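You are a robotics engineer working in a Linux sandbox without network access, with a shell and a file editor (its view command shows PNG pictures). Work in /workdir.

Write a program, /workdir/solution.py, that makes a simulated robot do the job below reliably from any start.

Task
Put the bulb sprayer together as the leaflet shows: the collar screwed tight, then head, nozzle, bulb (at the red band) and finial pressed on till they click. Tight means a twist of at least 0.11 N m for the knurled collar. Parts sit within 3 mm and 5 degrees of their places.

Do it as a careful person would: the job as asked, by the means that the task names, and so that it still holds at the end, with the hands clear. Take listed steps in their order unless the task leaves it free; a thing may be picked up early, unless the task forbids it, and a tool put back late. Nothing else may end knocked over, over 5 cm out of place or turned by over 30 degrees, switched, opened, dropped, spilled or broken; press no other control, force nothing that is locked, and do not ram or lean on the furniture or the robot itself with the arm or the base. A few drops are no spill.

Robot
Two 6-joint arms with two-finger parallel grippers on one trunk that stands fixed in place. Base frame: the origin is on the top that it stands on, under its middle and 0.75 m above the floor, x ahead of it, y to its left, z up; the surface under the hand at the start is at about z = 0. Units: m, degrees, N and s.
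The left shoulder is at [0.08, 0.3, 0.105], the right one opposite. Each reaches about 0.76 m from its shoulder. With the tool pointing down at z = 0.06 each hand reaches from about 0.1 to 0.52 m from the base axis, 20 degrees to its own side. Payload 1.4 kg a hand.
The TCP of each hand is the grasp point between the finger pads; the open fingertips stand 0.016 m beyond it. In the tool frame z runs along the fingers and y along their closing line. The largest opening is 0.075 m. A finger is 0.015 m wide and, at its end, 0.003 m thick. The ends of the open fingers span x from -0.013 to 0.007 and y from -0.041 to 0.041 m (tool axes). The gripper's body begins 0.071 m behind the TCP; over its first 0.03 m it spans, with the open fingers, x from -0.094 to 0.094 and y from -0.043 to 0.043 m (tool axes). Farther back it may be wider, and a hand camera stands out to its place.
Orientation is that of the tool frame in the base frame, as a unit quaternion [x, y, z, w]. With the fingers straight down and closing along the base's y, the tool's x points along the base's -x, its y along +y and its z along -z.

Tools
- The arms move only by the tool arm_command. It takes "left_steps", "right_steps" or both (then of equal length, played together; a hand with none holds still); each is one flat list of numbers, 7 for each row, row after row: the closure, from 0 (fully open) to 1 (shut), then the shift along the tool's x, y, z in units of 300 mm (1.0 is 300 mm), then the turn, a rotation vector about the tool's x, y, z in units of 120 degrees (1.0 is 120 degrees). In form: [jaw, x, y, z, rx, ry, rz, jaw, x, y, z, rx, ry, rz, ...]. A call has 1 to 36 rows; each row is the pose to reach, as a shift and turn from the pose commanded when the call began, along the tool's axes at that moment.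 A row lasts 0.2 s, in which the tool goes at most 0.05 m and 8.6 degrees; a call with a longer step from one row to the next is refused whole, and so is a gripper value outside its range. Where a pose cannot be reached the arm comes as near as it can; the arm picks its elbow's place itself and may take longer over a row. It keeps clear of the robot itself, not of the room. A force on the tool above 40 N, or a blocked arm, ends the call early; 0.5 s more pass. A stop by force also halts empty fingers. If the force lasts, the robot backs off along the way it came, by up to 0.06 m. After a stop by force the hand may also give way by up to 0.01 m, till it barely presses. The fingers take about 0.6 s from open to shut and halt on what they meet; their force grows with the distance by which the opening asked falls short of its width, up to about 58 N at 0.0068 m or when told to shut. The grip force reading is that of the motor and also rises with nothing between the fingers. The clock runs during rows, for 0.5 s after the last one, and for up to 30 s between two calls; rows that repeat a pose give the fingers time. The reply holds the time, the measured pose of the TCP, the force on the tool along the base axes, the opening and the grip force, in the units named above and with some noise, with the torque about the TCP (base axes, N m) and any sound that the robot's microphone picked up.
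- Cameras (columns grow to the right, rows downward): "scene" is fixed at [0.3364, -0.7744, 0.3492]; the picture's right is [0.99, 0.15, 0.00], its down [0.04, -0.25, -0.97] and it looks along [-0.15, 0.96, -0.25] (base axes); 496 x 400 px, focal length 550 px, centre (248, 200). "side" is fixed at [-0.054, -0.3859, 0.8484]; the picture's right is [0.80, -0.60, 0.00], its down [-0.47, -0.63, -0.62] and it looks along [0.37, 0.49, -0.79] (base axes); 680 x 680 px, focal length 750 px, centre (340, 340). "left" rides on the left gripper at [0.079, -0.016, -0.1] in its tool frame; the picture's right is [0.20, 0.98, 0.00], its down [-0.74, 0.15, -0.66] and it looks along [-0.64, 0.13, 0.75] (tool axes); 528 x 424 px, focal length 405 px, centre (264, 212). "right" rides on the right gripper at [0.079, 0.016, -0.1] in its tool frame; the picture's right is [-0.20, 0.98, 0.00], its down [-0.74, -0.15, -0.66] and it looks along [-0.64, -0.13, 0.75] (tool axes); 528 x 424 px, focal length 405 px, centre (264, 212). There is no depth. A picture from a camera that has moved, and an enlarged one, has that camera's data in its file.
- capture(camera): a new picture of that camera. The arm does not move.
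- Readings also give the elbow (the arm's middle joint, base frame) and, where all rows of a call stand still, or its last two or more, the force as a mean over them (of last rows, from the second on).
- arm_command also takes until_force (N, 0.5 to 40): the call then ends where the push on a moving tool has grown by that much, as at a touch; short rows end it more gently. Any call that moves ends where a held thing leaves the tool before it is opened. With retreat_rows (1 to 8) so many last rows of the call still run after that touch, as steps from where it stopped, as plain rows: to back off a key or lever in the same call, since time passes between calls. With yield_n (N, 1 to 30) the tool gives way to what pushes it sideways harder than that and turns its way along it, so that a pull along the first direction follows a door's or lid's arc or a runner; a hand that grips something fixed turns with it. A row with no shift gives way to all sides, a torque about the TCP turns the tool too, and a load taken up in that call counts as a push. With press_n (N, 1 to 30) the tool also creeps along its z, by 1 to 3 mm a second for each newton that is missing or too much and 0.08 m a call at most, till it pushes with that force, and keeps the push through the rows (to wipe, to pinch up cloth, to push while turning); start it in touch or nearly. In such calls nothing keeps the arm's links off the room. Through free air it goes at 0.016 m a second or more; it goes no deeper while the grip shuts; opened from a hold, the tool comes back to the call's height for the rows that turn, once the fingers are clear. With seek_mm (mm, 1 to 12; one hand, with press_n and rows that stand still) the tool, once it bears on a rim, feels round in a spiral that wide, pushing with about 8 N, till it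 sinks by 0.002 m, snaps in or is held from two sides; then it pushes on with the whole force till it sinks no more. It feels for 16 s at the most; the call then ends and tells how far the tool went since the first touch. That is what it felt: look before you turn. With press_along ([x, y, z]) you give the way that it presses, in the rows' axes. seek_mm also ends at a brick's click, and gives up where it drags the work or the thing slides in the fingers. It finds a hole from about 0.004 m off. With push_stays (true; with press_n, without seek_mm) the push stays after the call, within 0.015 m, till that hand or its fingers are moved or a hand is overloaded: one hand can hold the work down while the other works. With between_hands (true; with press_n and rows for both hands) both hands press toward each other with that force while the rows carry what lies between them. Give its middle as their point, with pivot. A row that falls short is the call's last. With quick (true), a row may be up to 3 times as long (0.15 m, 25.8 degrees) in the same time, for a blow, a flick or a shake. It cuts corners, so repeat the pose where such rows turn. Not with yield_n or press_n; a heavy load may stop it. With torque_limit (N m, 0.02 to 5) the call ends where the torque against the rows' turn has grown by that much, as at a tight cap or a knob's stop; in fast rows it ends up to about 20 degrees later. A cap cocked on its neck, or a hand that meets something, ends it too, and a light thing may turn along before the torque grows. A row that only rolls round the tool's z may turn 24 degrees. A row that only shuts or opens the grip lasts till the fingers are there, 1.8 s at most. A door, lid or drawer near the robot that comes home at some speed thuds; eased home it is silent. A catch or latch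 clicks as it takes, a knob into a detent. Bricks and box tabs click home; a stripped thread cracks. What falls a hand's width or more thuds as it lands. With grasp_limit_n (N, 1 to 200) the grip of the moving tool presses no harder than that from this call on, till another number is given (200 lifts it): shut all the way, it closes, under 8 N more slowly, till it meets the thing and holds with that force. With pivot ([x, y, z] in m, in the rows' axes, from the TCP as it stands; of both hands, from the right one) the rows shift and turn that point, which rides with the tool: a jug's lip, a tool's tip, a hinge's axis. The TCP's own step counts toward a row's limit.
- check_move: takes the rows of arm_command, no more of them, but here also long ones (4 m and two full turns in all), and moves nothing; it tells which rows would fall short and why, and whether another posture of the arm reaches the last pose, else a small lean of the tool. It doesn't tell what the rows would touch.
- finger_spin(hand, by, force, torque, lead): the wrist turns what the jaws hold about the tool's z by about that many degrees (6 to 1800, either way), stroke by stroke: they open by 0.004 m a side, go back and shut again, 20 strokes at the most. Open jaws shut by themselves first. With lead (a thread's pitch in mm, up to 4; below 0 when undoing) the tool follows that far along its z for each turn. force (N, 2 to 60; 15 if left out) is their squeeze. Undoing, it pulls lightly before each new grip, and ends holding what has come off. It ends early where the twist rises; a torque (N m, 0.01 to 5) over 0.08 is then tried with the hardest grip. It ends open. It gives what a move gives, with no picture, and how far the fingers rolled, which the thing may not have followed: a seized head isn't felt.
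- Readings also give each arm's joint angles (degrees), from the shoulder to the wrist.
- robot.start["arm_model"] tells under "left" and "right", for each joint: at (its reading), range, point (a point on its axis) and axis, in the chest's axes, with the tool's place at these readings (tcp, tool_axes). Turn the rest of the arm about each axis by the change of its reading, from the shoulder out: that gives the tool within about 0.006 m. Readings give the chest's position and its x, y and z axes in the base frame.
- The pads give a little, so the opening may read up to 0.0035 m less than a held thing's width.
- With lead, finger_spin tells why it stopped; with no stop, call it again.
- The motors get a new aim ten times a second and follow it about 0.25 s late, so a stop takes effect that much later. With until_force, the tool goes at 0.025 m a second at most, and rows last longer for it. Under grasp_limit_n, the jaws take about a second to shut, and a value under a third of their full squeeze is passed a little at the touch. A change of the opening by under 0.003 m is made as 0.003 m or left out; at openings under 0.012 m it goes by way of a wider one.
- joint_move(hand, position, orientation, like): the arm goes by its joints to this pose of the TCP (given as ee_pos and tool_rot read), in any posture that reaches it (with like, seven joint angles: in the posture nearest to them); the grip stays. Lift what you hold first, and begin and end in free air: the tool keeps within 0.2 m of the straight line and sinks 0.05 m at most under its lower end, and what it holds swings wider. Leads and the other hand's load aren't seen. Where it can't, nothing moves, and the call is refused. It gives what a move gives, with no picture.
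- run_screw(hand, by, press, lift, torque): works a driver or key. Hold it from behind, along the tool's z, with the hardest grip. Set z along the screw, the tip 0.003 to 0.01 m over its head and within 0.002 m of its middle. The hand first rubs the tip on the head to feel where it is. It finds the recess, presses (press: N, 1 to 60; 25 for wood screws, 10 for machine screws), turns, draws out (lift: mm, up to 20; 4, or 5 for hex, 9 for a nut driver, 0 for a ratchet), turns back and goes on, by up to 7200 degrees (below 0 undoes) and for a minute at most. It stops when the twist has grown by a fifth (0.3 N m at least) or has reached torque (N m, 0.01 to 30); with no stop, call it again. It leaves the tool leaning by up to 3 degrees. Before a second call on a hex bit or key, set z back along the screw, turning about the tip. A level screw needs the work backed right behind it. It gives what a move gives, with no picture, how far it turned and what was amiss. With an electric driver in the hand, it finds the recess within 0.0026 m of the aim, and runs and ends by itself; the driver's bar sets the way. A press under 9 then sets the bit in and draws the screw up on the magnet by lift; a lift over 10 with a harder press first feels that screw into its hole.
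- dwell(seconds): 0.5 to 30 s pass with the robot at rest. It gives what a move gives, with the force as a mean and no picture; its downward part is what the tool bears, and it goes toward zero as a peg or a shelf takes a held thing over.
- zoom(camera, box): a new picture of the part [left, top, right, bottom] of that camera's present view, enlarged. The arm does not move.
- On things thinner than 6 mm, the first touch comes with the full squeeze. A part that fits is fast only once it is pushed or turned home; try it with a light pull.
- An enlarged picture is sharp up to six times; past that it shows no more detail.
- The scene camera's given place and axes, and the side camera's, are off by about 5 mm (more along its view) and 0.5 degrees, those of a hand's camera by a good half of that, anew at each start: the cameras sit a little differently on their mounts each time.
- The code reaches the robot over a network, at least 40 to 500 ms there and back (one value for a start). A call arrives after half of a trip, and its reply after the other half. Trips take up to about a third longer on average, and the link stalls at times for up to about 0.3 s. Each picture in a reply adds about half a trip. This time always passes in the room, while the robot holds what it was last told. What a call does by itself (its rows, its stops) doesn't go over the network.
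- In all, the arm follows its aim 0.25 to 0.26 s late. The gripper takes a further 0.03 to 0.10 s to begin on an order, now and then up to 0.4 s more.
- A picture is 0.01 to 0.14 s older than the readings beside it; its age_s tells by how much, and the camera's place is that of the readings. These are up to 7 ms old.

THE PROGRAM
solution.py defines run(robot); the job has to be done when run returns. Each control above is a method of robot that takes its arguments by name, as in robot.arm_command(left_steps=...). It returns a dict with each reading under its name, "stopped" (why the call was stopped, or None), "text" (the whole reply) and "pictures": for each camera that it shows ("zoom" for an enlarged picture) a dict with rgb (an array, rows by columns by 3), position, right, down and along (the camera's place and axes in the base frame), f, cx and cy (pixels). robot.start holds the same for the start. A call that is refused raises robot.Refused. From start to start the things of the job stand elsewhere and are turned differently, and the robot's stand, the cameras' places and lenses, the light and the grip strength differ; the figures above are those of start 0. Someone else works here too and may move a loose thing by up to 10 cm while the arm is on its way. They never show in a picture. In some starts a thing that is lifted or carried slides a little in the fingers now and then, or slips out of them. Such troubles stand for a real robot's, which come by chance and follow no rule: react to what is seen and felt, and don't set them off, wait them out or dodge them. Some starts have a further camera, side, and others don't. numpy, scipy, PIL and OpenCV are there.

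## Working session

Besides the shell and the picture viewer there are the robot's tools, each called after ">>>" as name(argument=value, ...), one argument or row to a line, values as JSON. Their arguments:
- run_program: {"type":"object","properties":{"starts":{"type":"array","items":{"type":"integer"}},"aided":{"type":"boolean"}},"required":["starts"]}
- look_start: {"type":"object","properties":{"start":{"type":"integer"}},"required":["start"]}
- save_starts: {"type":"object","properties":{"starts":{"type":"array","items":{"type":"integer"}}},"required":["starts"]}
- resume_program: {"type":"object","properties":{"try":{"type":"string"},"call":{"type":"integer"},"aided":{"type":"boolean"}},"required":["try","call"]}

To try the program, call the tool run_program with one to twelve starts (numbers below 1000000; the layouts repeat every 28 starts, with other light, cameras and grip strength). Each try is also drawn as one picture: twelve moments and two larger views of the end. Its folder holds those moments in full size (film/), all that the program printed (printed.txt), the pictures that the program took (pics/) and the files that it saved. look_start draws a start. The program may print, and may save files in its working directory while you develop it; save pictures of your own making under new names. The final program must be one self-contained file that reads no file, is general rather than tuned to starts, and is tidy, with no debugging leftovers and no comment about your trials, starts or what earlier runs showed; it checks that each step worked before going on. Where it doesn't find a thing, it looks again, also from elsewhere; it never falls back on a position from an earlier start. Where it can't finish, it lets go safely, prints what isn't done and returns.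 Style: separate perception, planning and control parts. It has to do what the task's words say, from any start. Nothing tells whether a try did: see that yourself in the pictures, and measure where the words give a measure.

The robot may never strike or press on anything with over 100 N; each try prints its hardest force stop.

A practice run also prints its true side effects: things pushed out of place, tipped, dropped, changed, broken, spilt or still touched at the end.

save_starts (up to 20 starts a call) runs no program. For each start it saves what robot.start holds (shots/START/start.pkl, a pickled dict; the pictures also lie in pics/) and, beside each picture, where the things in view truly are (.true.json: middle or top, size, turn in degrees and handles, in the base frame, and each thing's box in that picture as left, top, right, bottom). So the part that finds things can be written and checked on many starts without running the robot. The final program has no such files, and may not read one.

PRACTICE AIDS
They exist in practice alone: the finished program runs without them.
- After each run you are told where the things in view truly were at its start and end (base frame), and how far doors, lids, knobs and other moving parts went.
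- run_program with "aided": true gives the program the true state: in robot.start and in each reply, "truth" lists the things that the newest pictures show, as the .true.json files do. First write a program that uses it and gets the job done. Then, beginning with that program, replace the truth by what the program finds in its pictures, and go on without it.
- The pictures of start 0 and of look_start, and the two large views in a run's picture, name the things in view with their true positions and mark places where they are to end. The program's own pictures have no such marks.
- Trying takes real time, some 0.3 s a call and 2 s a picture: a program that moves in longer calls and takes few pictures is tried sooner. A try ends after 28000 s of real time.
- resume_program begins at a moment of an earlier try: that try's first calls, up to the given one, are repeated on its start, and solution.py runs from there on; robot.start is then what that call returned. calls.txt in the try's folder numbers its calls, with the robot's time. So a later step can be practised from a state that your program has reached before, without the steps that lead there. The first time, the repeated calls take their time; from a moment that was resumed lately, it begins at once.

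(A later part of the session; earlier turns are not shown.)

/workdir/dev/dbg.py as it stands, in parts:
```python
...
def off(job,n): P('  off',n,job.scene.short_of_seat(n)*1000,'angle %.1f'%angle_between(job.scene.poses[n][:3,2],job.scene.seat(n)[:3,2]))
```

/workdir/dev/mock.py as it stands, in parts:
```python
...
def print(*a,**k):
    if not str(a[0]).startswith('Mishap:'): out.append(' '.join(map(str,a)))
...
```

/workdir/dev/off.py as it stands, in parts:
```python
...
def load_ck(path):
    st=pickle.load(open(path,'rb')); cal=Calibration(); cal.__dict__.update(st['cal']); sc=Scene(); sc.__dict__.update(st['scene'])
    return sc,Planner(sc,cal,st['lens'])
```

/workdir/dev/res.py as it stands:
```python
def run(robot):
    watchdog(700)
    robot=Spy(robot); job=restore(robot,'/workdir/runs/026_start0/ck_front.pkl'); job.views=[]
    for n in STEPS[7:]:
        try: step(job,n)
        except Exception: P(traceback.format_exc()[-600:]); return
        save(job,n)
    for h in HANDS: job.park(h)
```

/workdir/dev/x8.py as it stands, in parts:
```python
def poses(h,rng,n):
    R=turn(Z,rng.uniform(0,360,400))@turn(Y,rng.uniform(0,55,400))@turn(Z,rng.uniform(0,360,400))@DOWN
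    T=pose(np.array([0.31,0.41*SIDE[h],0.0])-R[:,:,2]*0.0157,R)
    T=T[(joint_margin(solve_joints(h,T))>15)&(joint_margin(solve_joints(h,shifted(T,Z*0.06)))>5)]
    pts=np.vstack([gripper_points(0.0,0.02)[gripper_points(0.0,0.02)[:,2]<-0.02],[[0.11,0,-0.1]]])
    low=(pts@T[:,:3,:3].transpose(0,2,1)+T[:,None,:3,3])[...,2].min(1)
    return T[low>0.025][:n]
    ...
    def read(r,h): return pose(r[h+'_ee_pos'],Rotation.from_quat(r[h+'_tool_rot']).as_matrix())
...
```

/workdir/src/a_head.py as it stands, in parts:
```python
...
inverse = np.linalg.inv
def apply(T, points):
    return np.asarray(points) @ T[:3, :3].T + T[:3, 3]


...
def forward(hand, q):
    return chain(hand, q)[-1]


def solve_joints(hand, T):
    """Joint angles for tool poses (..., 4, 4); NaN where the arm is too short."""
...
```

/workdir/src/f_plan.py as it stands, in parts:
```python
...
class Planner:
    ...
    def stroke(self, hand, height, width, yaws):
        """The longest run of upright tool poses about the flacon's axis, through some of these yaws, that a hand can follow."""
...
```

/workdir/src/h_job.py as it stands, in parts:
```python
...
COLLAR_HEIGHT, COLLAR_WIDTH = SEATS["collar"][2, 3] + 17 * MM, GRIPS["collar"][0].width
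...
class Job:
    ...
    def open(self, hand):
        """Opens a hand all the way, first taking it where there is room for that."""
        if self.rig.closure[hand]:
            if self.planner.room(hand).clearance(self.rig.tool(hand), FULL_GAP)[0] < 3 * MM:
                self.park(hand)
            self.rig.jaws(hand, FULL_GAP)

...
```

```bash
cd /workdir; cat src/c_percept.py; sed -n 1,12p runs/030_start5/calls.txt; ls runs/030_start5 | tr '\n' ' ' | cut -c1-1500
```

```text
# ======================================================================================
# Perception
# ======================================================================================

def ramp(value, low, high):
    return np.clip((value - low) / (high - low), 0, 1)


def sample(image, pixels):
    """Bilinear look-up of an image at pixels (n, m, 2)."""
    pixels = np.ascontiguousarray(pixels, np.float32)
    return cv2.remap(image, pixels[..., 0], pixels[..., 1], cv2.INTER_LINEAR, borderMode=cv2.BORDER_REPLICATE)


def information(shift, turn_degrees, frame=np.eye(3)):
    """Information matrix for independent errors along and about the axes of a frame."""
    both = np.kron(np.eye(2), frame)
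    return both / np.r_[np.ones(3) * shift, np.radians(np.ones(3) * turn_degrees)] ** 2 @ both.T


# How far a camera may be off: the one whose arm is the measure for the moment, and any other.
FIRM, LOOSE = information(0.05 * MM, 0.01), information(1.5 * MM, 0.3)


class Eye:
    """A pinhole camera, with how far its pose may be off and the grippers (pose, gap) and arms that may stand in its way."""

    def __init__(self, picture, where):
        self.pose, self.f = where, picture["f"]
        self.middle, self.size = np.array([picture["cx"], picture["cy"]]) - 0.5, np.array(picture["rgb"].shape[1::-1])
        self.grippers, self.balls = [], np.zeros((0, 4))
        self.slack = LOOSE

    def project(self, points):
        local = (points - self.pose[:3, 3]) @ self.pose[:3, :3]
        return local[..., :2] / np.maximum(local[..., 2:], 1e-3) * self.f + self.middle

    def rays(self, pixels):
        flat = (np.asarray(pixels, float) - self.middle) / self.f
        return np.concatenate([flat, np.ones_like(flat[..., :1])], -1) @ self.pose[:3, :3].T

    def on_level(self, pixels, height):
        rays = self.rays(pixels)
        return self.pose[:3, 3] + rays * (height - self.pose[2, 3]) / np.minimum(rays[..., 2:], -1e-3)

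    def shows(self, pixels, border=3):
        return ((pixels > border) & (pixels < self.size - 1 - border)).all(-1)

    def scale_at(self, point):
        """Pixels for each metre at a point."""
        return self.f / max((point - self.pose[:3, 3]) @ self.pose[:3, 2], 0.02)


class View(Eye):
    """A picture from a hand's camera, with the arm's state when it was taken."""

    def __init__(self, picture, where, state):
        super().__init__(picture, where)
        self.rgb, self.state = np.asarray(picture["rgb"]), state
        self._materials = self._marks = None

    def channels(self, blur):
        """Brightness, redness and yellowness; the last two hardly depend on the exposure."""
        logs = np.log(cv2.GaussianBlur(self.rgb.astype(np.float32), (0, 0), blur) + 12)
        return cv2.transform(logs, np.array([[0.33, 0.34, 0.33], [1, -1, 0], [0, 1, -1]], np.float32))

    def materials(self):
        """For each material, how much each pixel looks like it (0 to 1)."""
        if self._materials is None:
            bright, red, yellow = cv2.split(self.channels(0.8))
            looks = np.zeros((9,) + bright.shape, np.float32)
            plain = ramp(np.hypot(red, yellow), 0.3, 0.15)
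            looks[BRASS] = np.maximum(ramp(yellow - 0.9 * np.maximum(red, 0), 0.1, 0.28), 0.7 * ramp(bright, 5.4, 5.5))
            looks[RED] = looks[GLASS] = ramp(red - 1.2 * np.maximum(yellow, 0), 0.12, 0.35)
            looks[GREEN] = ramp(-red, 0.2, 0.35)
            looks[SILVER] = looks[WHITE] = plain * ramp(bright, 4.3, 4.8)
            looks[WOOD] = ramp(yellow, 0.1, 0.2) * ramp(red, 0.05, 0.12)
            looks[DARK] = ramp(bright, 4.7, 4.3)
            self._materials = looks
        return self._materials

    def marks(self):
        """The same, but the metals count only where they stand out: brass by its colour, silver by its glints."""
        if self._marks is None:
            small = cv2.resize(self.rgb, None, fx=100 / self.f, fy=100 / self.f, interpolation=cv2.INTER_AREA)
            round_about = cv2.resize(cv2.medianBlur(small, 29), self.size.tolist()).astype(np.float32)
            change = np.log((cv2.GaussianBlur(self.rgb.astype(np.float32), (0, 0), 0.8) + 12) / (round_about + 12))
            bright = np.ascontiguousarray(self.channels(0.8)[..., 0])
            glints = cv2.GaussianBlur(np.abs(bright - cv2.GaussianBlur(bright, (0, 0), self.f / 160)), (0, 0), self.f / 250)
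            self._marks = self.materials().copy()
            self._marks[BRASS] *= cv2.GaussianBlur(ramp(norm(change), 0.12, 0.35), (0, 0), 1.0)
            self._marks[[SILVER, WHITE]] *= ramp(glints, 0.025, 0.07)
        return self._marks

    def looks_like(self, materials, pixels):
        at = np.clip(np.rint(pixels).astype(int), 0, self.size - 1)
        return self.materials()[materials, at[..., 1], at[..., 0]]


RAY_STEPS = np.r_[np.arange(0.6, 8, 0.8), np.geomspace(8.5, 150, 28)] * MM
EYE_STEPS = np.arange(76, 160, 4) * MM


def hidden(view, points, solids=()):
    """Whether points are hidden from a view by solids (shape, pose) or by the robot."""
    eye = view.pose[:3, 3]
    ways, lengths = unit(eye - points), norm(eye - points)
    path = points[:, None] + ways[:, None] * np.minimum(RAY_STEPS, lengths[:, None])[..., None]
    along = np.clip(ways @ view.balls[:, :3].T - (ways * points).sum(1)[:, None], 0, lengths[:, None])
    out = (norm(points[:, None] + along[..., None] * ways[:, None] - view.balls[:, :3]) < view.balls[:, 3]).any(1)
    for shape, T in solids:
        local = (path - T[:3, 3]) @ T[:3, :3]
        near = norm(local - shape.centre) < shape.radius
        inside = np.zeros(near.shape, bool)
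        inside[near] = shape.distance(local[near]) < -0.22 * MM
        out |= inside.any(1)
    path = np.hstack([path, eye - ways[:, None] * np.minimum(EYE_STEPS, lengths[:, None])[..., None]])
    for T, gap in view.grippers:
        out |= (gripper_distance((path - T[:3, 3]) @ T[:3, :3], gap) < 0.5 * MM).any(1)
    return out


@dataclass
class Body:
    """Parts that move as one, with how far (shift and turn, as 6 x 6 information) their pose may be off, how far to
    search for them, and the centre and extent of the region that matters. A fit fills in the rest."""
    members: list
    pose: np.ndarray
    information: np.ndarray
    reach: float = 3 * MM
    centre: np.ndarray = None
    extent: float = np.inf
    support: float = 0.0
    colour: float = 0.0
    count: int = 0

    def __post_init__(self):
        if self.centre is None:
            self.centre = np.mean([apply(T, shape.centre) for shape, T in self.solids()], axis=0)

    def solids(self):
        return [(shape, self.pose @ T) for shape, T in self.members]


class Outline:
    """The edges of a body as one view should show them."""

    def __init__(self, view, body, solids, count):
        rows = []
        for shape, T in body.solids():
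            spacing = np.clip(max(min(shape.radius, body.extent) * 12 / count, 3 / view.scale_at(T[:3, 3])), 0.6 * MM, 2.5 * MM)
            local = shape.edges(apply(inverse(T), view.pose[:3, 3]), spacing)
            rows.append(np.column_stack([apply(T, local[:, :3]), local[:, 3:6] @ T[:3, :3].T, local[:, 6:9] @ T[:3, :3].T, local[:, 9:]]))
        rows = np.vstack(rows)
        rows = rows[view.shows(view.project(rows[:, :3])) & (norm(rows[:, :3] - body.centre) < body.extent)]
        rows = rows[~hidden(view, rows[:, :3], solids)]
        self.view, self.points = view, rows[:, :3]
        self.material, self.beyond = rows[:, 9].astype(int), rows[:, 10].astype(int)
        self.pixels = view.project(self.points)
        self.tangents = unit(view.project(self.points + 1e-4 * rows[:, 3:6]) - self.pixels)
        self.normals = self.tangents[:, ::-1] * [1, -1]
        inward = view.project(self.points + 1e-4 * rows[:, 6:9]) - self.pixels
        self.normals *= np.where((self.normals * inward).sum(1) > 0, -1, 1)[:, None]
        self.scale = view.scale_at(self.points.mean(0)) if len(rows) else 1.0

    def strength(self, image, pixels, step):
        """How much each place (n, m, 2) looks like its edge, judged `step` pixels to either side of it."""
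        across = self.normals[:, None] * step
        change = sample(image, pixels + across) - sample(image, pixels - across)
        size = norm(change * np.array([1, 1.6, 1.6], np.float32))
        inner = self.view.looks_like(self.material[:, None], pixels - 1.8 * across)
        outer = self.view.looks_like(self.material[:, None], pixels + 1.8 * across)
        same = (self.beyond == self.material)[:, None]
        fits = np.where(same, 0.3 + 0.4 * np.maximum(inner, outer), (0.35 + 0.65 * inner) * (1 - 0.45 * outer))
        return size / (size + 0.15) * fits * self.view.shows(pixels, 1), size

    def best_shift(self, reach):
        """The shift in the picture, up to `reach` metres, that puts the outline on the most edges."""
        step = max(1.0, reach * self.scale / 14)
        grid = np.stack(np.meshgrid(*[np.arange(-14, 15) * step] * 2), -1).reshape(-1, 2)
        grid = grid[norm(grid) <= reach * self.scale + 1]
        score = self.strength(self.view.channels(max(0.8, 0.5 * step)), self.pixels[:, None] + grid, max(1.0, 0.7 * step))[0].mean(0)
        return grid[np.argmax(score * (1 - 0.15 * (norm(grid) / norm(grid).max()) ** 2))]

    def measure(self, image, reach):
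        """For each point the way (pixels, along its normal) to the likeliest edge, and that edge's strength."""
        half = max(2.5, reach * self.scale)
        offsets = np.linspace(-half, half, 2 * int(np.ceil(half / 0.75)) + 1)
        places = self.pixels[:, None] + offsets[:, None] * self.normals[:, None]
        found = [self.strength(image, places + along * self.tangents[:, None], 1.0) for along in (-1.5, 0, 1.5)]
        strength, size = np.mean(found, axis=0)
        peaks = (size[:, 1:-1] >= size[:, :-2]) & (size[:, 1:-1] >= size[:, 2:])
        rated = strength[:, 1:-1] * peaks
        best = np.argmax(rated * np.exp(-0.8 * (offsets[1:-1] / half) ** 2), axis=1)
        rows = np.arange(len(best))
        a, b, c = (size[rows, best + k] for k in range(3))
        fine = np.clip(0.5 * (a - c) / np.minimum(a - 2 * b + c, -1e-6), -0.5, 0.5)
        return offsets[best + 1] + fine * (offsets[1] - offsets[0]), rated[rows, best]

    def slopes(self, centre):
        """Pixels that each point moves along its normal for a twist about a centre."""
        R = self.view.pose[:3, :3]
        local = (self.points - self.view.pose[:3, 3]) @ R
        sideways = np.column_stack([self.normals, -(self.normals * local[:, :2]).sum(1) / local[:, 2]])
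        shift = sideways * (self.view.f / local[:, 2:]) @ R.T
        return np.hstack([shift, np.cross(self.points - centre, shift)])


def colour_match(view, body, solids):
    """How many of the body's surface points the view should show, and the sum of how well their colours agree."""
    seen, total = 0, 0.0
    for shape, T in body.solids():
        points, materials = apply(T, shape.skin[:, :3]), shape.skin[:, 6].astype(int)
        facing = (shape.skin[:, 3:6] @ T[:3, :3].T * unit(view.pose[:3, 3] - points)).sum(1)
        use = np.flatnonzero((facing > 0.3) & (materials != NONE) & view.shows(view.project(points)) & (norm(points - body.centre) < body.extent))
        use = use[~hidden(view, points[use], solids)]
        seen, total = seen + len(use), total + view.looks_like(materials[use], view.project(points[use])).sum()
    return seen, total


def fit_bodies(views, bodies, others=(), count=160):
    """Moves the bodies, and within their slack the views too, till the bodies' outlines lie on the pictures' edges."""
    middle = bodies[0].centre
    movers = [(b, b.pose, b.centre, b.information) for b in bodies] + [(v, v.pose, middle, v.slack) for v in views]
    images = [view.channels(0.8) for view in views]
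    for reach in (None, 1.5 * MM, 1.0 * MM, 0.7 * MM, 0.45 * MM, 0.3 * MM, 0.3 * MM):
        solids = [solid for body in bodies for solid in body.solids()] + list(others)
        slopes, ways, weights, widths, owners = [], [], [], [], []
        for (b, body), (v, view) in itertools.product(enumerate(bodies), enumerate(views)):
            outline = Outline(view, body, solids, count)
            if len(outline.points) < 8:
                continue
            if reach is None:
                way, weight = outline.normals @ outline.best_shift(body.reach), np.full(len(outline.points), 0.03)
            else:
                way, weight = outline.measure(images[v], reach)
            slope = np.zeros((len(way), 6 * len(movers)))
            slope[:, 6 * b:6 * b + 6] = outline.slopes(body.centre)
            slope[:, 6 * (len(bodies) + v):6 * (len(bodies) + v + 1)] = -outline.slopes(middle)
            slopes.append(slope)
            ways.append(way)
            weights.append(weight)
            widths.append(np.full(len(way), max(0.7, 0.35 * (reach or body.reach) * outline.scale)))
            owners.append(np.full(len(way), b))
        if not slopes:
            return
        slope, way, weight, width, owner = map(np.concatenate, (slopes, ways, weights, widths, owners))
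        prior, pull = np.zeros((6 * len(movers),) * 2), np.zeros(6 * len(movers))
        for k, (mover, first, centre, known) in enumerate(movers):
            prior[6 * k:6 * k + 6, 6 * k:6 * k + 6] = known
            pull[6 * k:6 * k + 6] = known @ twist_between(mover.pose, first, centre)
        step = np.zeros(len(pull))
        for _ in range(5):
            trust = weight / (width ** 2 + (way - slope @ step) ** 2) * (20 if reach is None else 0.5)
            normal = slope.T @ (slope * trust[:, None]) + prior
            step = np.linalg.solve(normal, slope.T @ (trust * way) + pull)
        for k, (mover, _, centre, _) in enumerate(movers):
            mover.pose = twisted(mover.pose, step[6 * k:6 * k + 6], centre)
    agrees = (np.abs(way - slope @ step) < 1.5 * width) & (weight > 0.12)
    for b, body in enumerate(bodies):
        seen, total = np.sum([colour_match(view, body, solids) for view in views], axis=0)
        body.count, body.colour = int((owner == b).sum()), total / max(seen, 1)
        body.support = agrees[owner == b].sum() / max(body.count, 1)




def doubt(eyes, bodies, count=60):
    """The covariance that a fit from these eyes would leave of the shift between two bodies with a common centre."""
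    normal = block_diag(*[body.information for body in bodies], *[eye.slack for eye in eyes])
    solids = [solid for body in bodies for solid in body.solids()]
    for (b, body), (v, eye) in itertools.product(enumerate(bodies), enumerate(eyes, 2)):
        outline = Outline(eye, body, solids, count)
        slope = np.zeros((len(outline.points), len(normal)))
        slope[:, 6 * b:6 * b + 6] = outline.slopes(body.centre)
        slope[:, 6 * v:6 * v + 6] = -slope[:, 6 * b:6 * b + 6]
        normal += slope.T @ slope
    between = np.eye(3, len(normal)) - np.eye(3, len(normal), 6)
    return between @ np.linalg.solve(normal, between.T)
1 2.2 s arm_command
2 4.5 s arm_command
3 7.2 s arm_command
4 7.3 s capture
5 9.9 s arm_command
6 10.1 s capture
7 13.0 s arm_command
8 13.2 s capture
9 18.7 s arm_command
10 18.9 s capture
11 26.9 s arm_command
12 27.7 s arm_command
calls.txt ck_fitbulb.pkl ck_fitcollar.pkl ck_fitfinial.pkl ck_fithead.pkl ck_fitnozzle.pkl ck_fitring.pkl ck_fittube.pkl ck_mishap150.pkl ck_mishap240.pkl ck_survey.pkl ck_tightencollar.pkl film film.png fit015_flacon.jpg fit016_ring.jpg fit017_ring.jpg fit018_ring.jpg fit019_ring.jpg fit020_ring.jpg fit021_ring.jpg fit022_ring.jpg fit023_ring.jpg fit024_ring.jpg fit025_ring.jpg fit026_ring.jpg fit027_ring.jpg fit028_ring.jpg fit029_ring.jpg fit030_tube.jpg fit031_tube.jpg fit032_tube.jpg fit033_tube.jpg fit034_tube.jpg fit035_tube.jpg fit036_tube.jpg fit037_tube.jpg fit038_collar.jpg fit039_collar.jpg fit040_collar.jpg fit041_collar.jpg fit042_collar.jpg fit043_collar.jpg fit044_collar.jpg fit045_collar.jpg fit046_collar.jpg fit052_flacon.jpg fit053_flacon.jpg fit057_flacon.jpg fit058_head.jpg fit059_head.jpg fit060_head.jpg fit061_head.jpg fit062_head.jpg fit063_nozzle.jpg fit064_flacon.jpg fit065_nozzle.jpg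 fit066_nozzle.jpg fit067_nozzle.jpg fit068_nozzle.jpg fit069_bulb.jpg fit070_flacon.jpg fit071_bulb.jpg fit072_bulb.jpg fit073_bulb.jpg fit074_bulb.jpg fit075_finial.jpg fit076_finial.jpg fit077_finial.jpg fit078_finial.jpg fit079_finial.jpg fit080_finial.jpg fit081_finial.jpg fit082_finial.jpg fit083_finial.jpg fit084_finial.jpg fit085_finial.jpg fit086_finial.jpg fit087_finial.jpg fit088_finial.jpg fit089_finial.jpg fit090_finial.jpg fit091_finial.jpg fit092_finial.jpg fit093_finial.jpg fit094_finial.jpg log.txt pics printed.txt solution.py survey.pkl views_flacon_160
```

```bash
cd /workdir; awk '/checkpoint survey/{f=1} /checkpoint fitcollar/{f=0} f{print}' runs/030_start5/log.txt | grep -v "cand" | cut -c1-170 | head -100
```

```text
== checkpoint survey call 37 real 74s
  locate flacon 0.79 [236.2  88.6   9. ] 16
  locate head 0.80 [ 267.7 -105.6   21.1] 16
  locate collar 0.81 [371.6 213.6   9. ] 16
  locate finial 0.71 [150.6 260.   19.5] 16
  locate ring 0.67 [187.5 210.5   9. ] 16
== checkpoint survey call 37 real 84s
   cpu 7
take flacon left lean -5 LAY #37
  fit015 flacon d[0.4 0.6 0.1] a0.1 s0.41 c0.85 n141; views
  steer 0.5/4.4 0.4/1.9 0.4/-0.1
   #48 99s arm_command {'until_force': 8} l F[-1.7  3.5 -3. ] T[-0.03, -0.01, 0.04] gap18.4 STOP stopped in row 1 (left hand): the force on the tool changed by as much as
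take ring left lean 0  #49
  fit016 ring d[ 0.  -0.4  0.6] a0.2 s0.44 c0.78 n218; views
  steer 0.3/2.2 0.7/0.2
  fit017 ring d[-0.8  2.1 -0.3] a0.6 s0.36 c0.79 n301; flacon d[ 0.8  1.5 -0.4] a0.2 s0.63 c0.76 n130; views [0.8 1.  3. ]
  fit018 ring d[-0.7  2.1 -0.4] a0.7 s0.38 c0.79 n302; flacon d[ 0.8  1.4 -0.5] a0.2 s0.62 c0.75 n130; views [0.9 1.  2.8]
  fit019 ring d[-0.1  2.2 -6.1] a1.7 s0.28 c0.85 n337; flacon d[ 0.9  1.3 -0.7] a0.0 s0.61 c0.71 n132; views [ 0.9 -0.5  2.9]
  fit020 ring d[-0.4  0.4  0.6] a1.2 s0.33 c0.76 n295; flacon d[ 0.8  0.9 -1.2] a0.4 s0.65 c0.76 n127; views [ 0.4 -1.3  2.5]
  steer 1.0/3.9 1.0/1.4 0.1/1.0
  fit021 ring d[-0.1  0.3  1. ] a0.2 s0.39 c0.79 n302; flacon d[-1.1  0.4  0.8] a0.4 s0.63 c0.79 n118; views [-1.8  2.5  0.3]
  fit022 ring d[-0.5  0.7  2. ] a0.2 s0.41 c0.79 n291; flacon d[-1.2  0.4  1. ] a0.2 s0.52 c0.77 n125; views [-2.1  2.8  1.2]
  fit023 ring d[-0.1  1.8 -2.4] a0.3 s0.26 c0.84 n319; flacon d[-0.4 -0.6 -0.7] a0.4 s0.56 c0.71 n117; views [-1.3  0.  -0.1]
  fit024 ring d[ 0.5 -2.5 -0.5] a1.4 s0.29 c0.77 n296; flacon d[-1.   0.2  0.6] a0.6 s0.73 c0.84 n88; views [-1.9 -0.4  0.6]
  steer 0.9/0.4 0.1/0.3
  fit025 ring d[-0.9  0.5  1.8] a0.5 s0.52 c0.80 n285; flacon d[-0.7  0.1  1.2] a0.1 s0.65 c0.82 n110; views [-0.6  2.6  1.5]
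  lined  off ring [-0.1  0.5 25.7] angle 0.6
   #71 131s arm_command {'until_force': 8} l F[-0.5  2.2 -0.1] T[-0.03, 0.02, 0.0] gap30.4 STOP stopped in row 6 (left hand): the force on the tool changed by as much as 
  fit026 ring d[-0.1  0.2 -0.5] a1.2 s0.42 c0.75 n205; flacon d[ 0.3 -0.  -0.7] a0.2 s0.57 c0.71 n101; views [ 0.3  2.  -0.9]
  fit027 ring d[ 0.2  0.5 -0.5] a1.9 s0.33 c0.76 n207; flacon d[ 0.2  0.  -0.7] a0.2 s0.63 c0.70 n104; views [ 1.   2.5 -0.7]
  fit028 ring d[ 0.5 -0.2 -0.1] a9.5 s0.34 c0.75 n208; flacon d[ 0.3 -0.1 -0.8] a0.2 s0.65 c0.70 n107; views [ 1.1  2.7 -0.9]
  fit029 ring d[-0.2 -0.4 -0.2] a3.7 s0.37 c0.68 n199; flacon d[ 0.4 -0.2 -1. ] a0.1 s0.67 c0.79 n97; views [-0.6  0.4 -0.9]
  entered  off ring [-0.6  0.1  1.2] angle 1.3
== checkpoint fitring call 74 real 169s
   cpu 15
take tube left lean -15  #74
  fit030 tube d[-0.9  0.3  0.4] a0.3 s0.54 c0.86 n99; views
  steer 0.3/1.6 1.4/0.7 0.7/0.6
  fit031 tube d[ 0.7 -1.7 -0. ] a0.8 s0.62 c0.99 n168; flacon d[ 0.3 -0.5  0.1] a0.4 s0.55 c0.90 n370; views [-0.6 -0.6  3. ]
  steer 0.4/4.6 0.3/1.5
  fit032 tube d[-0.3  0.1  0.4] a0.2 s0.72 c0.99 n166; flacon d[-0.6 -0.   0.5] a0.3 s0.59 c0.91 n373; views [-0.5  0.   0.5]
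  steer 0.5/0.2 0.7/-1.2 1.1/0.4 1.3/0.6 0.6/0.5 0.7/0.5 1.4/0.3
  fit033 tube d[-0.3  0.3  0.7] a0.3 s0.67 c0.99 n167; flacon d[ 1.1  1.5 -0. ] a0.1 s0.57 c0.91 n360; views [0.6 1.1 0.2]
  lined  off tube [-0.3 -0.4 63.5] angle 0.4
   #103 176s arm_command {'until_force': 8} l F[ 1.6 -2.7  6.1] T[0.08, 0.02, 0.03] gap8.5  
  fit034 tube d[-0.1  0.4 -0. ] a2.1 s0.74 c0.99 n70; flacon d[-0.6 -0.1  0.5] a0.4 s0.39 c0.95 n312; views [-0.1  1.  -0.1]
  fit035 tube d[-0.2  0.5  0.1] a2.0 s0.75 c0.99 n69; flacon d[-0.7 -0.1  0.5] a0.3 s0.37 c0.94 n310; views [-0.1  1.  -0. ]
  fit036 tube d[-2.3  4.3 -2.1] a5.8 s0.35 c0.87 n71; flacon d[-0.2 -0.5 -0.1] a0.1 s0.38 c0.92 n317; views [ 0.5  0.9 -0.8]
  fit037 tube d[ 3.  -4.   1.3] a11.9 s0.72 c0.99 n69; flacon d[-0.7 -0.1  0.6] a0.3 s0.38 c0.94 n310; views [-0.1  1.2  0. ]
  entered  off tube [-0.9  0.7 -0.1] angle 2.4
== checkpoint fittube call 106 real 229s
   cpu 20
take collar left lean 0  #106
  fit038 collar d[ 0.7 -1.3 -0.4] a0.0 s0.77 c1.00 n179; views
  steer 0.2/0.6
  fit039 collar d[ 0.1 -0.2 -0.8] a0.3 s0.68 c0.98 n221; flacon d[-0.1 -1.  -1. ] a0.2 s0.59 c0.96 n160; views [0.9 2.1 1. ]
  steer 0.9/2.8 0.6/1.4 0.5/0.5
  fit040 collar d[0.1 0.  0.2] a0.0 s0.67 c0.99 n222; flacon d[-1.2 -0.7 -0.2] a0.1 s0.61 c0.95 n149; views [-0.8  0.3 -0.6]
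  steer 0.3/-0.1
  fit041 collar d[0.1 0.1 0.1] a0.2 s0.67 c0.99 n222; flacon d[-0.  -0.2  0.4] a0.1 s0.62 c0.95 n147; views [-0.1  0.1  0.2]
  lined  off collar [ 0.1  0.6 32.9] angle 0.2
   #127 210s arm_command {'until_force': 8} l F[ 0.1  0.8 -2.4] T[-0.04, 0.04, -0.06] gap26.9 STOP stopped in row 5 (left hand): the force on the tool changed by as much 
  fit042 collar d[0.1 0.  0.1] a0.1 s0.65 c0.99 n222; flacon d[-0.2  0.2  0.2] a0.2 s0.68 c0.90 n71; views [-0.5  1.4  0.2]
  entered  off collar [ 0.1 -0.1 15.5] angle 0.3
  steer 0.9/3.9 0.3/2.2
  fit043 collar d[0.1 0.1 0.1] a0.1 s0.71 c0.99 n223; flacon d[ 0.4 -0.3  0.2] a0.2 s0.67 c0.92 n111; views [ 0.2 -0.2  0.2]
  steer 0.8/1.1 0.2/0.5
  fit044 collar d[-0. -0. -0.] a0.1 s0.71 c0.99 n223; flacon d[ 0.3  0.5 -0.2] a0.1 s0.65 c0.85 n107; views [ 0.4  0.4 -0.2]
  steer 0.2/0.1
  fit045 collar d[0. 0. 0.] a0.1 s0.74 c0.99 n223; flacon d[0.2 0.1 0.1] a0.1 s0.70 c0.83 n96; views [0.1 0.2 0. ]
  lined  off collar [-0.4 -0.  18.6] angle 0.0
   #141 219s arm_command {'until_force': 8} l F[-2.2  2.6 -2.1] T[0.03, -0.06, 0.05] gap26.9 STOP stopped in row 4 (left hand): the force on the tool changed by as much a
  fit046 collar d[ 0.2 -0.   0. ] a0.6 s0.70 c1.00 n202; flacon d[-0.1  1.1  0.2] a0.2 s0.55 c0.92 n22; views [-0.9  0.2 -0.4]
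  entered  off collar [-0.3 -1.   3.5] angle 0.5
```

```bash
cd /workdir; python3 - <<'E'
import cv2,numpy as np
R='runs/030_start5/'
a=cv2.imread(R+'fit046_collar.jpg'); b=np.hstack([cv2.imread(R+'fit052_flacon.jpg'),cv2.imread(R+'fit053_flacon.jpg')])
import glob
c=np.hstack([cv2.imread('runs/030_start16/fit054_flacon.jpg'),cv2.imread('runs/030_start16/fit057_flacon.jpg')])
cv2.imwrite('tmp/a.png',np.vstack([a,b,c]))
E
```

```text
(no output)
```

View /workdir/tmp/a.png

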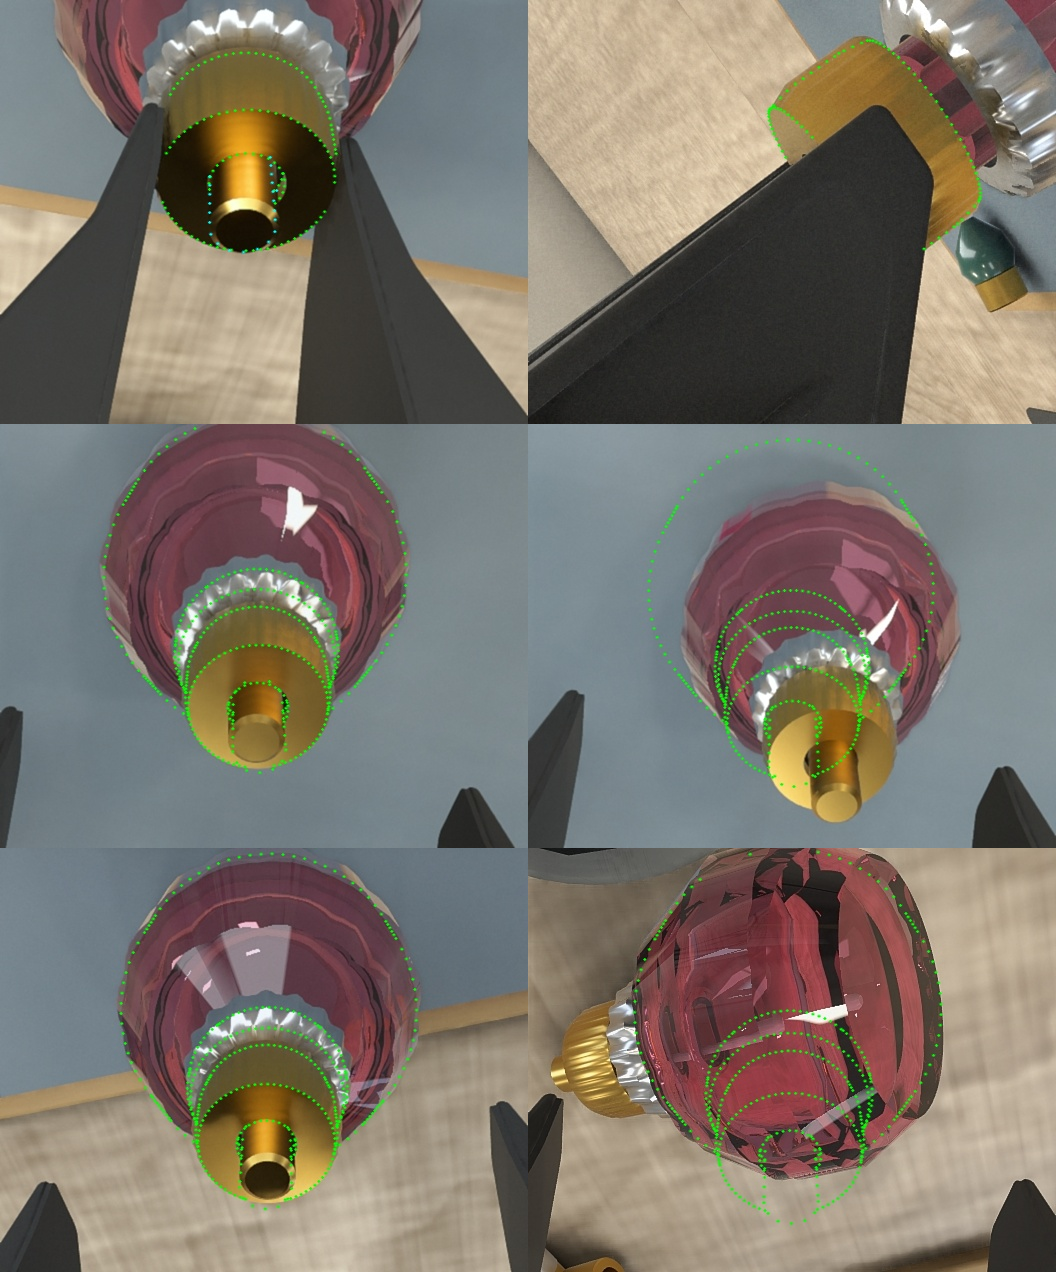

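```bash
cd /workdir; grep -n "stroke\|screw" dev/x7.py dev/res.py dev/x[0-9].py | head -20; cat > tmp/q.py <<'E'
exec(open('dev/off.py').read())
sc,pl=load_ck('runs/030_start5/ck_fitcollar.pkl')
tools=pl.stroke('left',COLLAR_HEIGHT,COLLAR_WIDTH,np.arange(360,-360,-7.5))[:34]
q=np.linspace(solve_joints('left',tools[-1]),solve_joints('left',tools[0]),12)
T=forward('left',q)
print(np.array([apply(inverse(t),tools[0][:3,3]) for t in T])*1000)
print(sc.hands['left'][0][:3,3],tools[0][:3,3],sc.hands['left'][1], sc.poses['flacon'][:3,3]); print(solve_joints('left',sc.hands['left'][0]),solve_joints('left',tools[0]))
E
timeout 60 python3 tmp/q.py; grep -n "turned\|torque_limit" runs/026*/log.txt runs/028*/log.txt | cut -c1-200 | head
```

```text
dev/x7.py:24:    if n=='screw': job.tighten(); return
dev/x7.py:36:STEPS=['flacon','ring','tube','collar','screw','head','front','nozzle','bulb','finial']
dev/x7.py:24:    if n=='screw': job.tighten(); return
dev/x7.py:36:STEPS=['flacon','ring','tube','collar','screw','head','front','nozzle','bulb','finial']
[[ -0.      -0.      -0.    ]
 [-10.0557  15.68     0.0135]
 [-24.6235  24.2772   0.0243]
 [-40.0555  24.9357   0.0324]
 [-52.7857  18.4243   0.0378]
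 [-59.9876   6.9346   0.0405]
 [-60.0888  -6.368    0.0405]
 [-53.0576 -17.961    0.0378]
 [-40.4116 -24.6439   0.0324]
 [-24.9498 -24.1645   0.0243]
 [-10.2475 -15.684    0.0135]
 [  0.      -0.      -0.    ]]
[0.2383 0.0177 0.1028] [0.2405 0.0196 0.0932] 0.0389 [0.2405 0.0196 0.009 ]
[  65.2509    9.1736   99.9216   70.2123   90.8092 -109.8082] [ 49.8231  11.1131  99.6269  69.26    90.     102.3231]
runs/026_start0/log.txt:3:   #129 218s arm_command {'torque_limit': 0.2} l F[-0.5 -2.  19. ] T[0.04, 0.0, 0.08] gap26.6  
runs/026_start0/log.txt:7:   #136 236s arm_command {'torque_limit': 0.2} l F[-0.8 -1.6 20.7] T[-0.06, 0.15, 0.07] gap27.0  
runs/026_start0/log.txt:11:   #145 256s arm_command {'torque_limit': 0.2} l F[ 1.4 -0.8 18.9] T[0.04, 0.23, 0.08] gap27.0  
runs/026_start0/log.txt:15:   #152 271s arm_command {'torque_limit': 0.2} l F[ 3.5 -2.6  5.1] T[0.01, -0.17, -0.03] gap26.3 STOP stopped in row 6 (left hand): the torque grew by the amount asked; the 
```

```bash
cd /workdir; awk '/checkpoint fitbulb/{f=1} f{print}' runs/030_start22/log.txt | grep -v "cand" | cut -c1-200 | head -70; echo; awk '/checkpoint fitbulb/{f=1} f{print}' runs/030_start5/log.txt | grep -v "cand" | cut -c1-170 | head -90
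```

```text
== checkpoint fitbulb call 741 real 1170s
   cpu 124
take finial left lean -65  #741
  fit193 finial d[ 0.7  0.1 -0.5] a1.1 s0.61 c0.79 n109; views
  steer 0.6/0.2
  fit194 finial d[ 3.2 -1.6  0.3] a2.8 s0.56 c0.53 n161; flacon d[3.4 0.1 0.1] a0.9 s0.52 c0.68 n250; views [ 3.3  2.2 -1.4]
  steer 1.2/4.3 0.6/1.9 1.5/1.0 0.2/-1.5 0.8/-0.2 0.7/0.3 0.7/0.2 1.0/0.4
  fit195 finial d[ 0.5 -0.1 -0. ] a0.6 s0.61 c0.50 n162; flacon d[-0.  -0.3  0.1] a0.1 s0.56 c0.69 n251; views [ 0.7  1.5 -1.2]
  steer 0.5/0.4
  fit196 finial d[ 0.1 -0.1  0. ] a0.3 s0.62 c0.54 n161; flacon d[-0.5 -0.   0. ] a0.1 s0.55 c0.68 n254; views [-0.4  0.4 -0.3]
  lined  off finial [-0.1  0.3  9.6] angle 0.6
   #769 1315s arm_command {'until_force': 8} l F[-1.7  1.3  6.6] T[0.05, 0.0, 0.0] gap14.9  
  fit197 finial d[-0.7  0.3  0. ] a1.4 s0.66 c0.54 n159; flacon d[ 3.1 -2.   0. ] a0.7 s0.56 c0.72 n233; views [ 0.4  0.9 -1. ]
  entered  off finial [0.2 0.5 7.5] angle 1.6
    push 5.8 [ 1.9 -0.1  1.9] [-0.6 -0.7  0.5] F[-1.2 -0.5  9.1]
    push 6.2 [1.5 0.6 1. ] [ 0.3 -0.5  0.4] F[-1.3  3.1  9.6]
    push 9.6 [-0.   0.5  1.3] [ 0.5 -0.3  0.1] F[-1.6  0.9 12.9]
    push 12.3 [-0.5  1.   3.2] [-0.1 -0.2 -0.1] F[-1.8  3.3 15.6]
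    push 14.4 [ 0.9 -0.6  4.9] [-0.2 -0.3 -0. ] F[-3.   3.1 17.7]
    push 14.6 [-0.4 -0.8  4.1] [ 0.1  0.1 -0.3] F[-2.5  4.3 17.9]
    push 17.7 [ 0.4 -0.4  2.8] [ 0.1  0.1 -0.2] F[-4.2  3.4 21.1]
    push 19.9 [ 0.4 -0.7  3.2] [ 0.1 -0.1 -0.2] F[-1.8  4.2 23.2]
    push 23.0 [ 0.  -1.5  4. ] [-0.4 -0.   0.1] F[ 0.3  0.2 26.3]
    push 22.4 [ -8.2   3.9 -10.9] [ 3.   2.4 -1.6] F[-4.9  3.4 25.8]
   #783 1332s arm_command {'until_force': 8} l F[-2.8  0.   2.5] T[-0.14, -0.17, 0.09] gap15.0  
  fit198 finial d[-1.7  0.6  3.2] a0.8 s0.33 c0.35 n106; flacon d[ 3.9  1.5 -0.9] a1.3 s0.74 c0.96 n157; views [-2.2 -2.8  0.7]
  fit199 finial d[-1.9  0.4  2.9] a5.5 s0.35 c0.35 n110; flacon d[ 3.8  1.6 -0.9] a1.3 s0.73 c0.95 n162; views [-2.3 -2.6  0.7]
  fit200 finial d[-3.3  0.6  1.9] a1.2 s0.26 c0.36 n106; flacon d[ 3.9  1.5 -0.9] a1.3 s0.74 c0.96 n160; views [-2.2 -2.6  0.6]
  fit201 finial d[-2.6  4.  -1.7] a1.9 s0.32 c0.34 n133; flacon d[ 4.   1.5 -0.9] a1.2 s0.65 c0.95 n161; views [-2.1 -2.6  0.6]
   #786 1334s arm_command {'until_force': 8} l F[-2.8 -1.6  8.6] T[-0.09, -0.01, -0.02] gap15.0  
   #787 1336s arm_command {} l F[-0.6 -0.6  4.9] T[-0.03, -0.07, 0.03] gap27.1  heard: thud
== checkpoint fitfinial call 787 real 1231s
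   cpu 135

== checkpoint fitbulb call 399 real 777s
   cpu 58
take finial left lean -90 LAY #399
  fit075 finial d[ 0.9  1.7 -0.8] a2.5 s0.87 c0.82 n119; views
  steer 0.5/2.8 0.6/0.3
   #411 753s arm_command {'until_force': 8} l F[0.5 0.2 3.8] T[0.0, 0.13, -0.01] gap15.0  
take finial right lean 65  #412
  fit076 finial d[-3.6  0.1 -0.9] a2.2 s0.72 c0.72 n97; views
  steer 0.5/2.1 0.3/0.1
  fit077 finial d[-0.4  1.  -2.6] a1.9 s0.76 c0.67 n124; flacon d[0.6 0.1 0.4] a2.6 s0.34 c0.48 n202; views [0.2 1.6 0.9]
  fit078 finial d[-1.5  0.  -3.4] a2.1 s0.57 c0.64 n132; flacon d[5.8 3.3 0.1] a1.8 s0.73 c0.93 n164; views [-0.9 -1.1 -0.7]
  steer 2.3/-1.3 0.3/0.3
  fit079 finial d[1.2 1.  0.5] a0.7 s0.84 c0.65 n122; flacon d[ 2.9 -0.2  0.1] a0.2 s0.68 c0.94 n198; views [ 2.8 -0.4  0.2]
  steer 0.7/0.0 0.6/1.4 0.8/1.5 0.2/1.0
  fit080 finial d[ 0.8 -1.7 -1. ] a1.9 s0.31 c0.68 n115; flacon d[0.  0.1 0.5] a0.0 s0.75 c0.93 n191; views [-0.  -0.6  0.2]
  fit081 finial d[-0.2 -2.1 -1.4] a3.2 s0.47 c0.69 n118; flacon d[-0.1  0.2  0.1] a0.0 s0.75 c0.93 n187; views [-0.1 -0.2 -0.1]
  fit082 finial d[-2.3  1.8  2.7] a13.1 s0.35 c0.65 n118; flacon d[0.  0.1 0.5] a0.1 s0.74 c0.93 n191; views [-0.  -0.1  0.4]
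  fit083 finial d[ 3.1 -3.5 -3.4] a5.1 s0.37 c0.71 n109; flacon d[0.  0.  0.6] a0.0 s0.74 c0.93 n207; views [-0.  -0.5  0.3]
  steer 0.4/2.9 0.6/2.9 0.7/0.0 1.2/-2.2 0.1/-0.7
  fit084 finial d[0.4 1.7 2.1] a3.8 s0.81 c0.64 n121; flacon d[-1.3  0.1  0.8] a0.3 s0.73 c0.92 n195; views [-1.4 -0.2  0.8]
  steer 1.0/5.0 0.4/2.5 0.6/-0.2 0.6/-0.2 0.4/0.4
  fit085 finial d[-0.2  0.6 -0.4] a1.0 s0.86 c0.65 n123; flacon d[ 1.  -0.1 -0.4] a0.1 s0.73 c0.93 n198; views [ 0.9  0.3 -0.1]
  lined  off finial [ 0.3 -1.   9.5] angle 1.2
   #451 815s arm_command {'until_force': 8} r F[-1.3 -0.5  4.6] T[-0.1, -0.04, 0.0] gap14.7  
  fit086 finial d[ 0.2 -2.  -1.1] a1.5 s0.67 c0.70 n125; flacon d[-0.9  1.2 -0.3] a0.2 s0.75 c0.93 n175; views [-0.5  0.2 -0.8]
  entered  off finial [1.2 0.5 5.7] angle 4.4
  steer 1.0/-1.9 0.8/-1.2 0.1/-1.3 0.9/-0.7 0.3/0.2
  fit087 finial d[-0.1  2.   0.9] a1.3 s0.85 c0.63 n124; flacon d[ 0.2 -1.   0.5] a0.2 s0.71 c0.93 n197; views [-0.3  0.2  1.1]
  steer 1.2/0.5 1.0/0.3 1.8/-0.5 0.5/1.5 0.6/-0.2 0.7/0.1 0.4/1.6
  fit088 finial d[ 0.3 -0.2  0.8] a0.3 s0.88 c0.64 n117; flacon d[ 1.5 -0.7  0.5] a0.1 s0.71 c0.94 n214; views [ 1.4 -0.8  0.4]
  steer 0.4/1.2
  fit089 finial d[ 0.9 -1.7 -0.5] a2.4 s0.38 c0.67 n117; flacon d[ 0.5 -0.4  0.5] a0.1 s0.76 c0.92 n199; views [ 0.5 -1.   0.2]
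  fit090 finial d[ 1.  -2.3 -1. ] a2.6 s0.45 c0.68 n113; flacon d[ 0.4 -0.2  0.3] a0.1 s0.78 c0.93 n191; views [ 0.5 -0.5  0.2]
  fit091 finial d[-2.2  1.2  2.3] a11.9 s0.39 c0.67 n127; flacon d[ 0.3 -0.1 -0.1] a0.1 s0.76 c0.93 n188; views [ 0.3 -0.7 -0.4]
  fit092 finial d[ 2.1 -3.1 -3.4] a1.1 s0.37 c0.63 n105; flacon d[ 0.5 -0.3  0.4] a0.1 s0.77 c0.92 n208; views [ 0.5 -0.8  0.3]
  steer 0.4/-1.4 0.4/0.5
  fit093 finial d[-0.6  2.4  1.5] a1.5 s0.81 c0.64 n119; flacon d[-1.6  0.7  0.3] a0.2 s0.72 c0.93 n201; views [-1.7  1.   0.5]
  lined  off finial [-1.9 -0.6 10.4] angle 1.7
   #477 835s arm_command {'until_force': 8} r F[ 0.6 -1.4  5.1] T[-0.07, -0.02, 0.05] gap14.7  
  fit094 finial d[ 0.  -2.  -0.8] a1.2 s0.64 c0.67 n118; flacon d[ 0.   1.4 -0.1] a0.3 s0.72 c0.93 n176; views [ 0.6 -0.3 -0.7]
  entered  off finial [-0.1  0.5  5.8] angle 2.3
    push 2.9 [ 0.8  0.2 -0.9] [ 0.2  0.  -0.2] F[ 1.  -0.8  5.4]
    push 5.7 [1.7 1.1 0.9] [ 0.3  0.  -0.2] F[-3.3 -1.9  8.3]
    push 7.9 [1.5 0.9 0.7] [ 0.4  0.2 -0.3] F[ 0.5 -1.1 10.4]
   #483 841s arm_command {} r F[-1.1 -0.3 10. ] T[0.46, 0.09, -0.15] gap14.7  heard: snap
    push 7.5 [ 1.6 -0.6 -5.8] [-0.4 -1.4  0.3] F[ 0.7  0.2 10. ]
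== checkpoint fitfinial call 485 real 888s
   cpu 80
```

```bash
cd /workdir; python3 - <<'E'
import cv2,numpy as np
R='runs/030_start22/'
ims=[cv2.imread(R+f) for f in ['fit196_finial.jpg','fit197_finial.jpg','fit198_finial.jpg']]
R='runs/030_start5/'
ims2=[cv2.imread(R+f) for f in ['fit085_finial.jpg','fit086_finial.jpg','fit089_finial.jpg']]
im=np.hstack([np.vstack(ims),np.vstack(ims2)])
cv2.imwrite('tmp/a.png',cv2.resize(im,None,fx=0.8,fy=0.8,interpolation=cv2.INTER_AREA))
E
```

```text
(no output)
```

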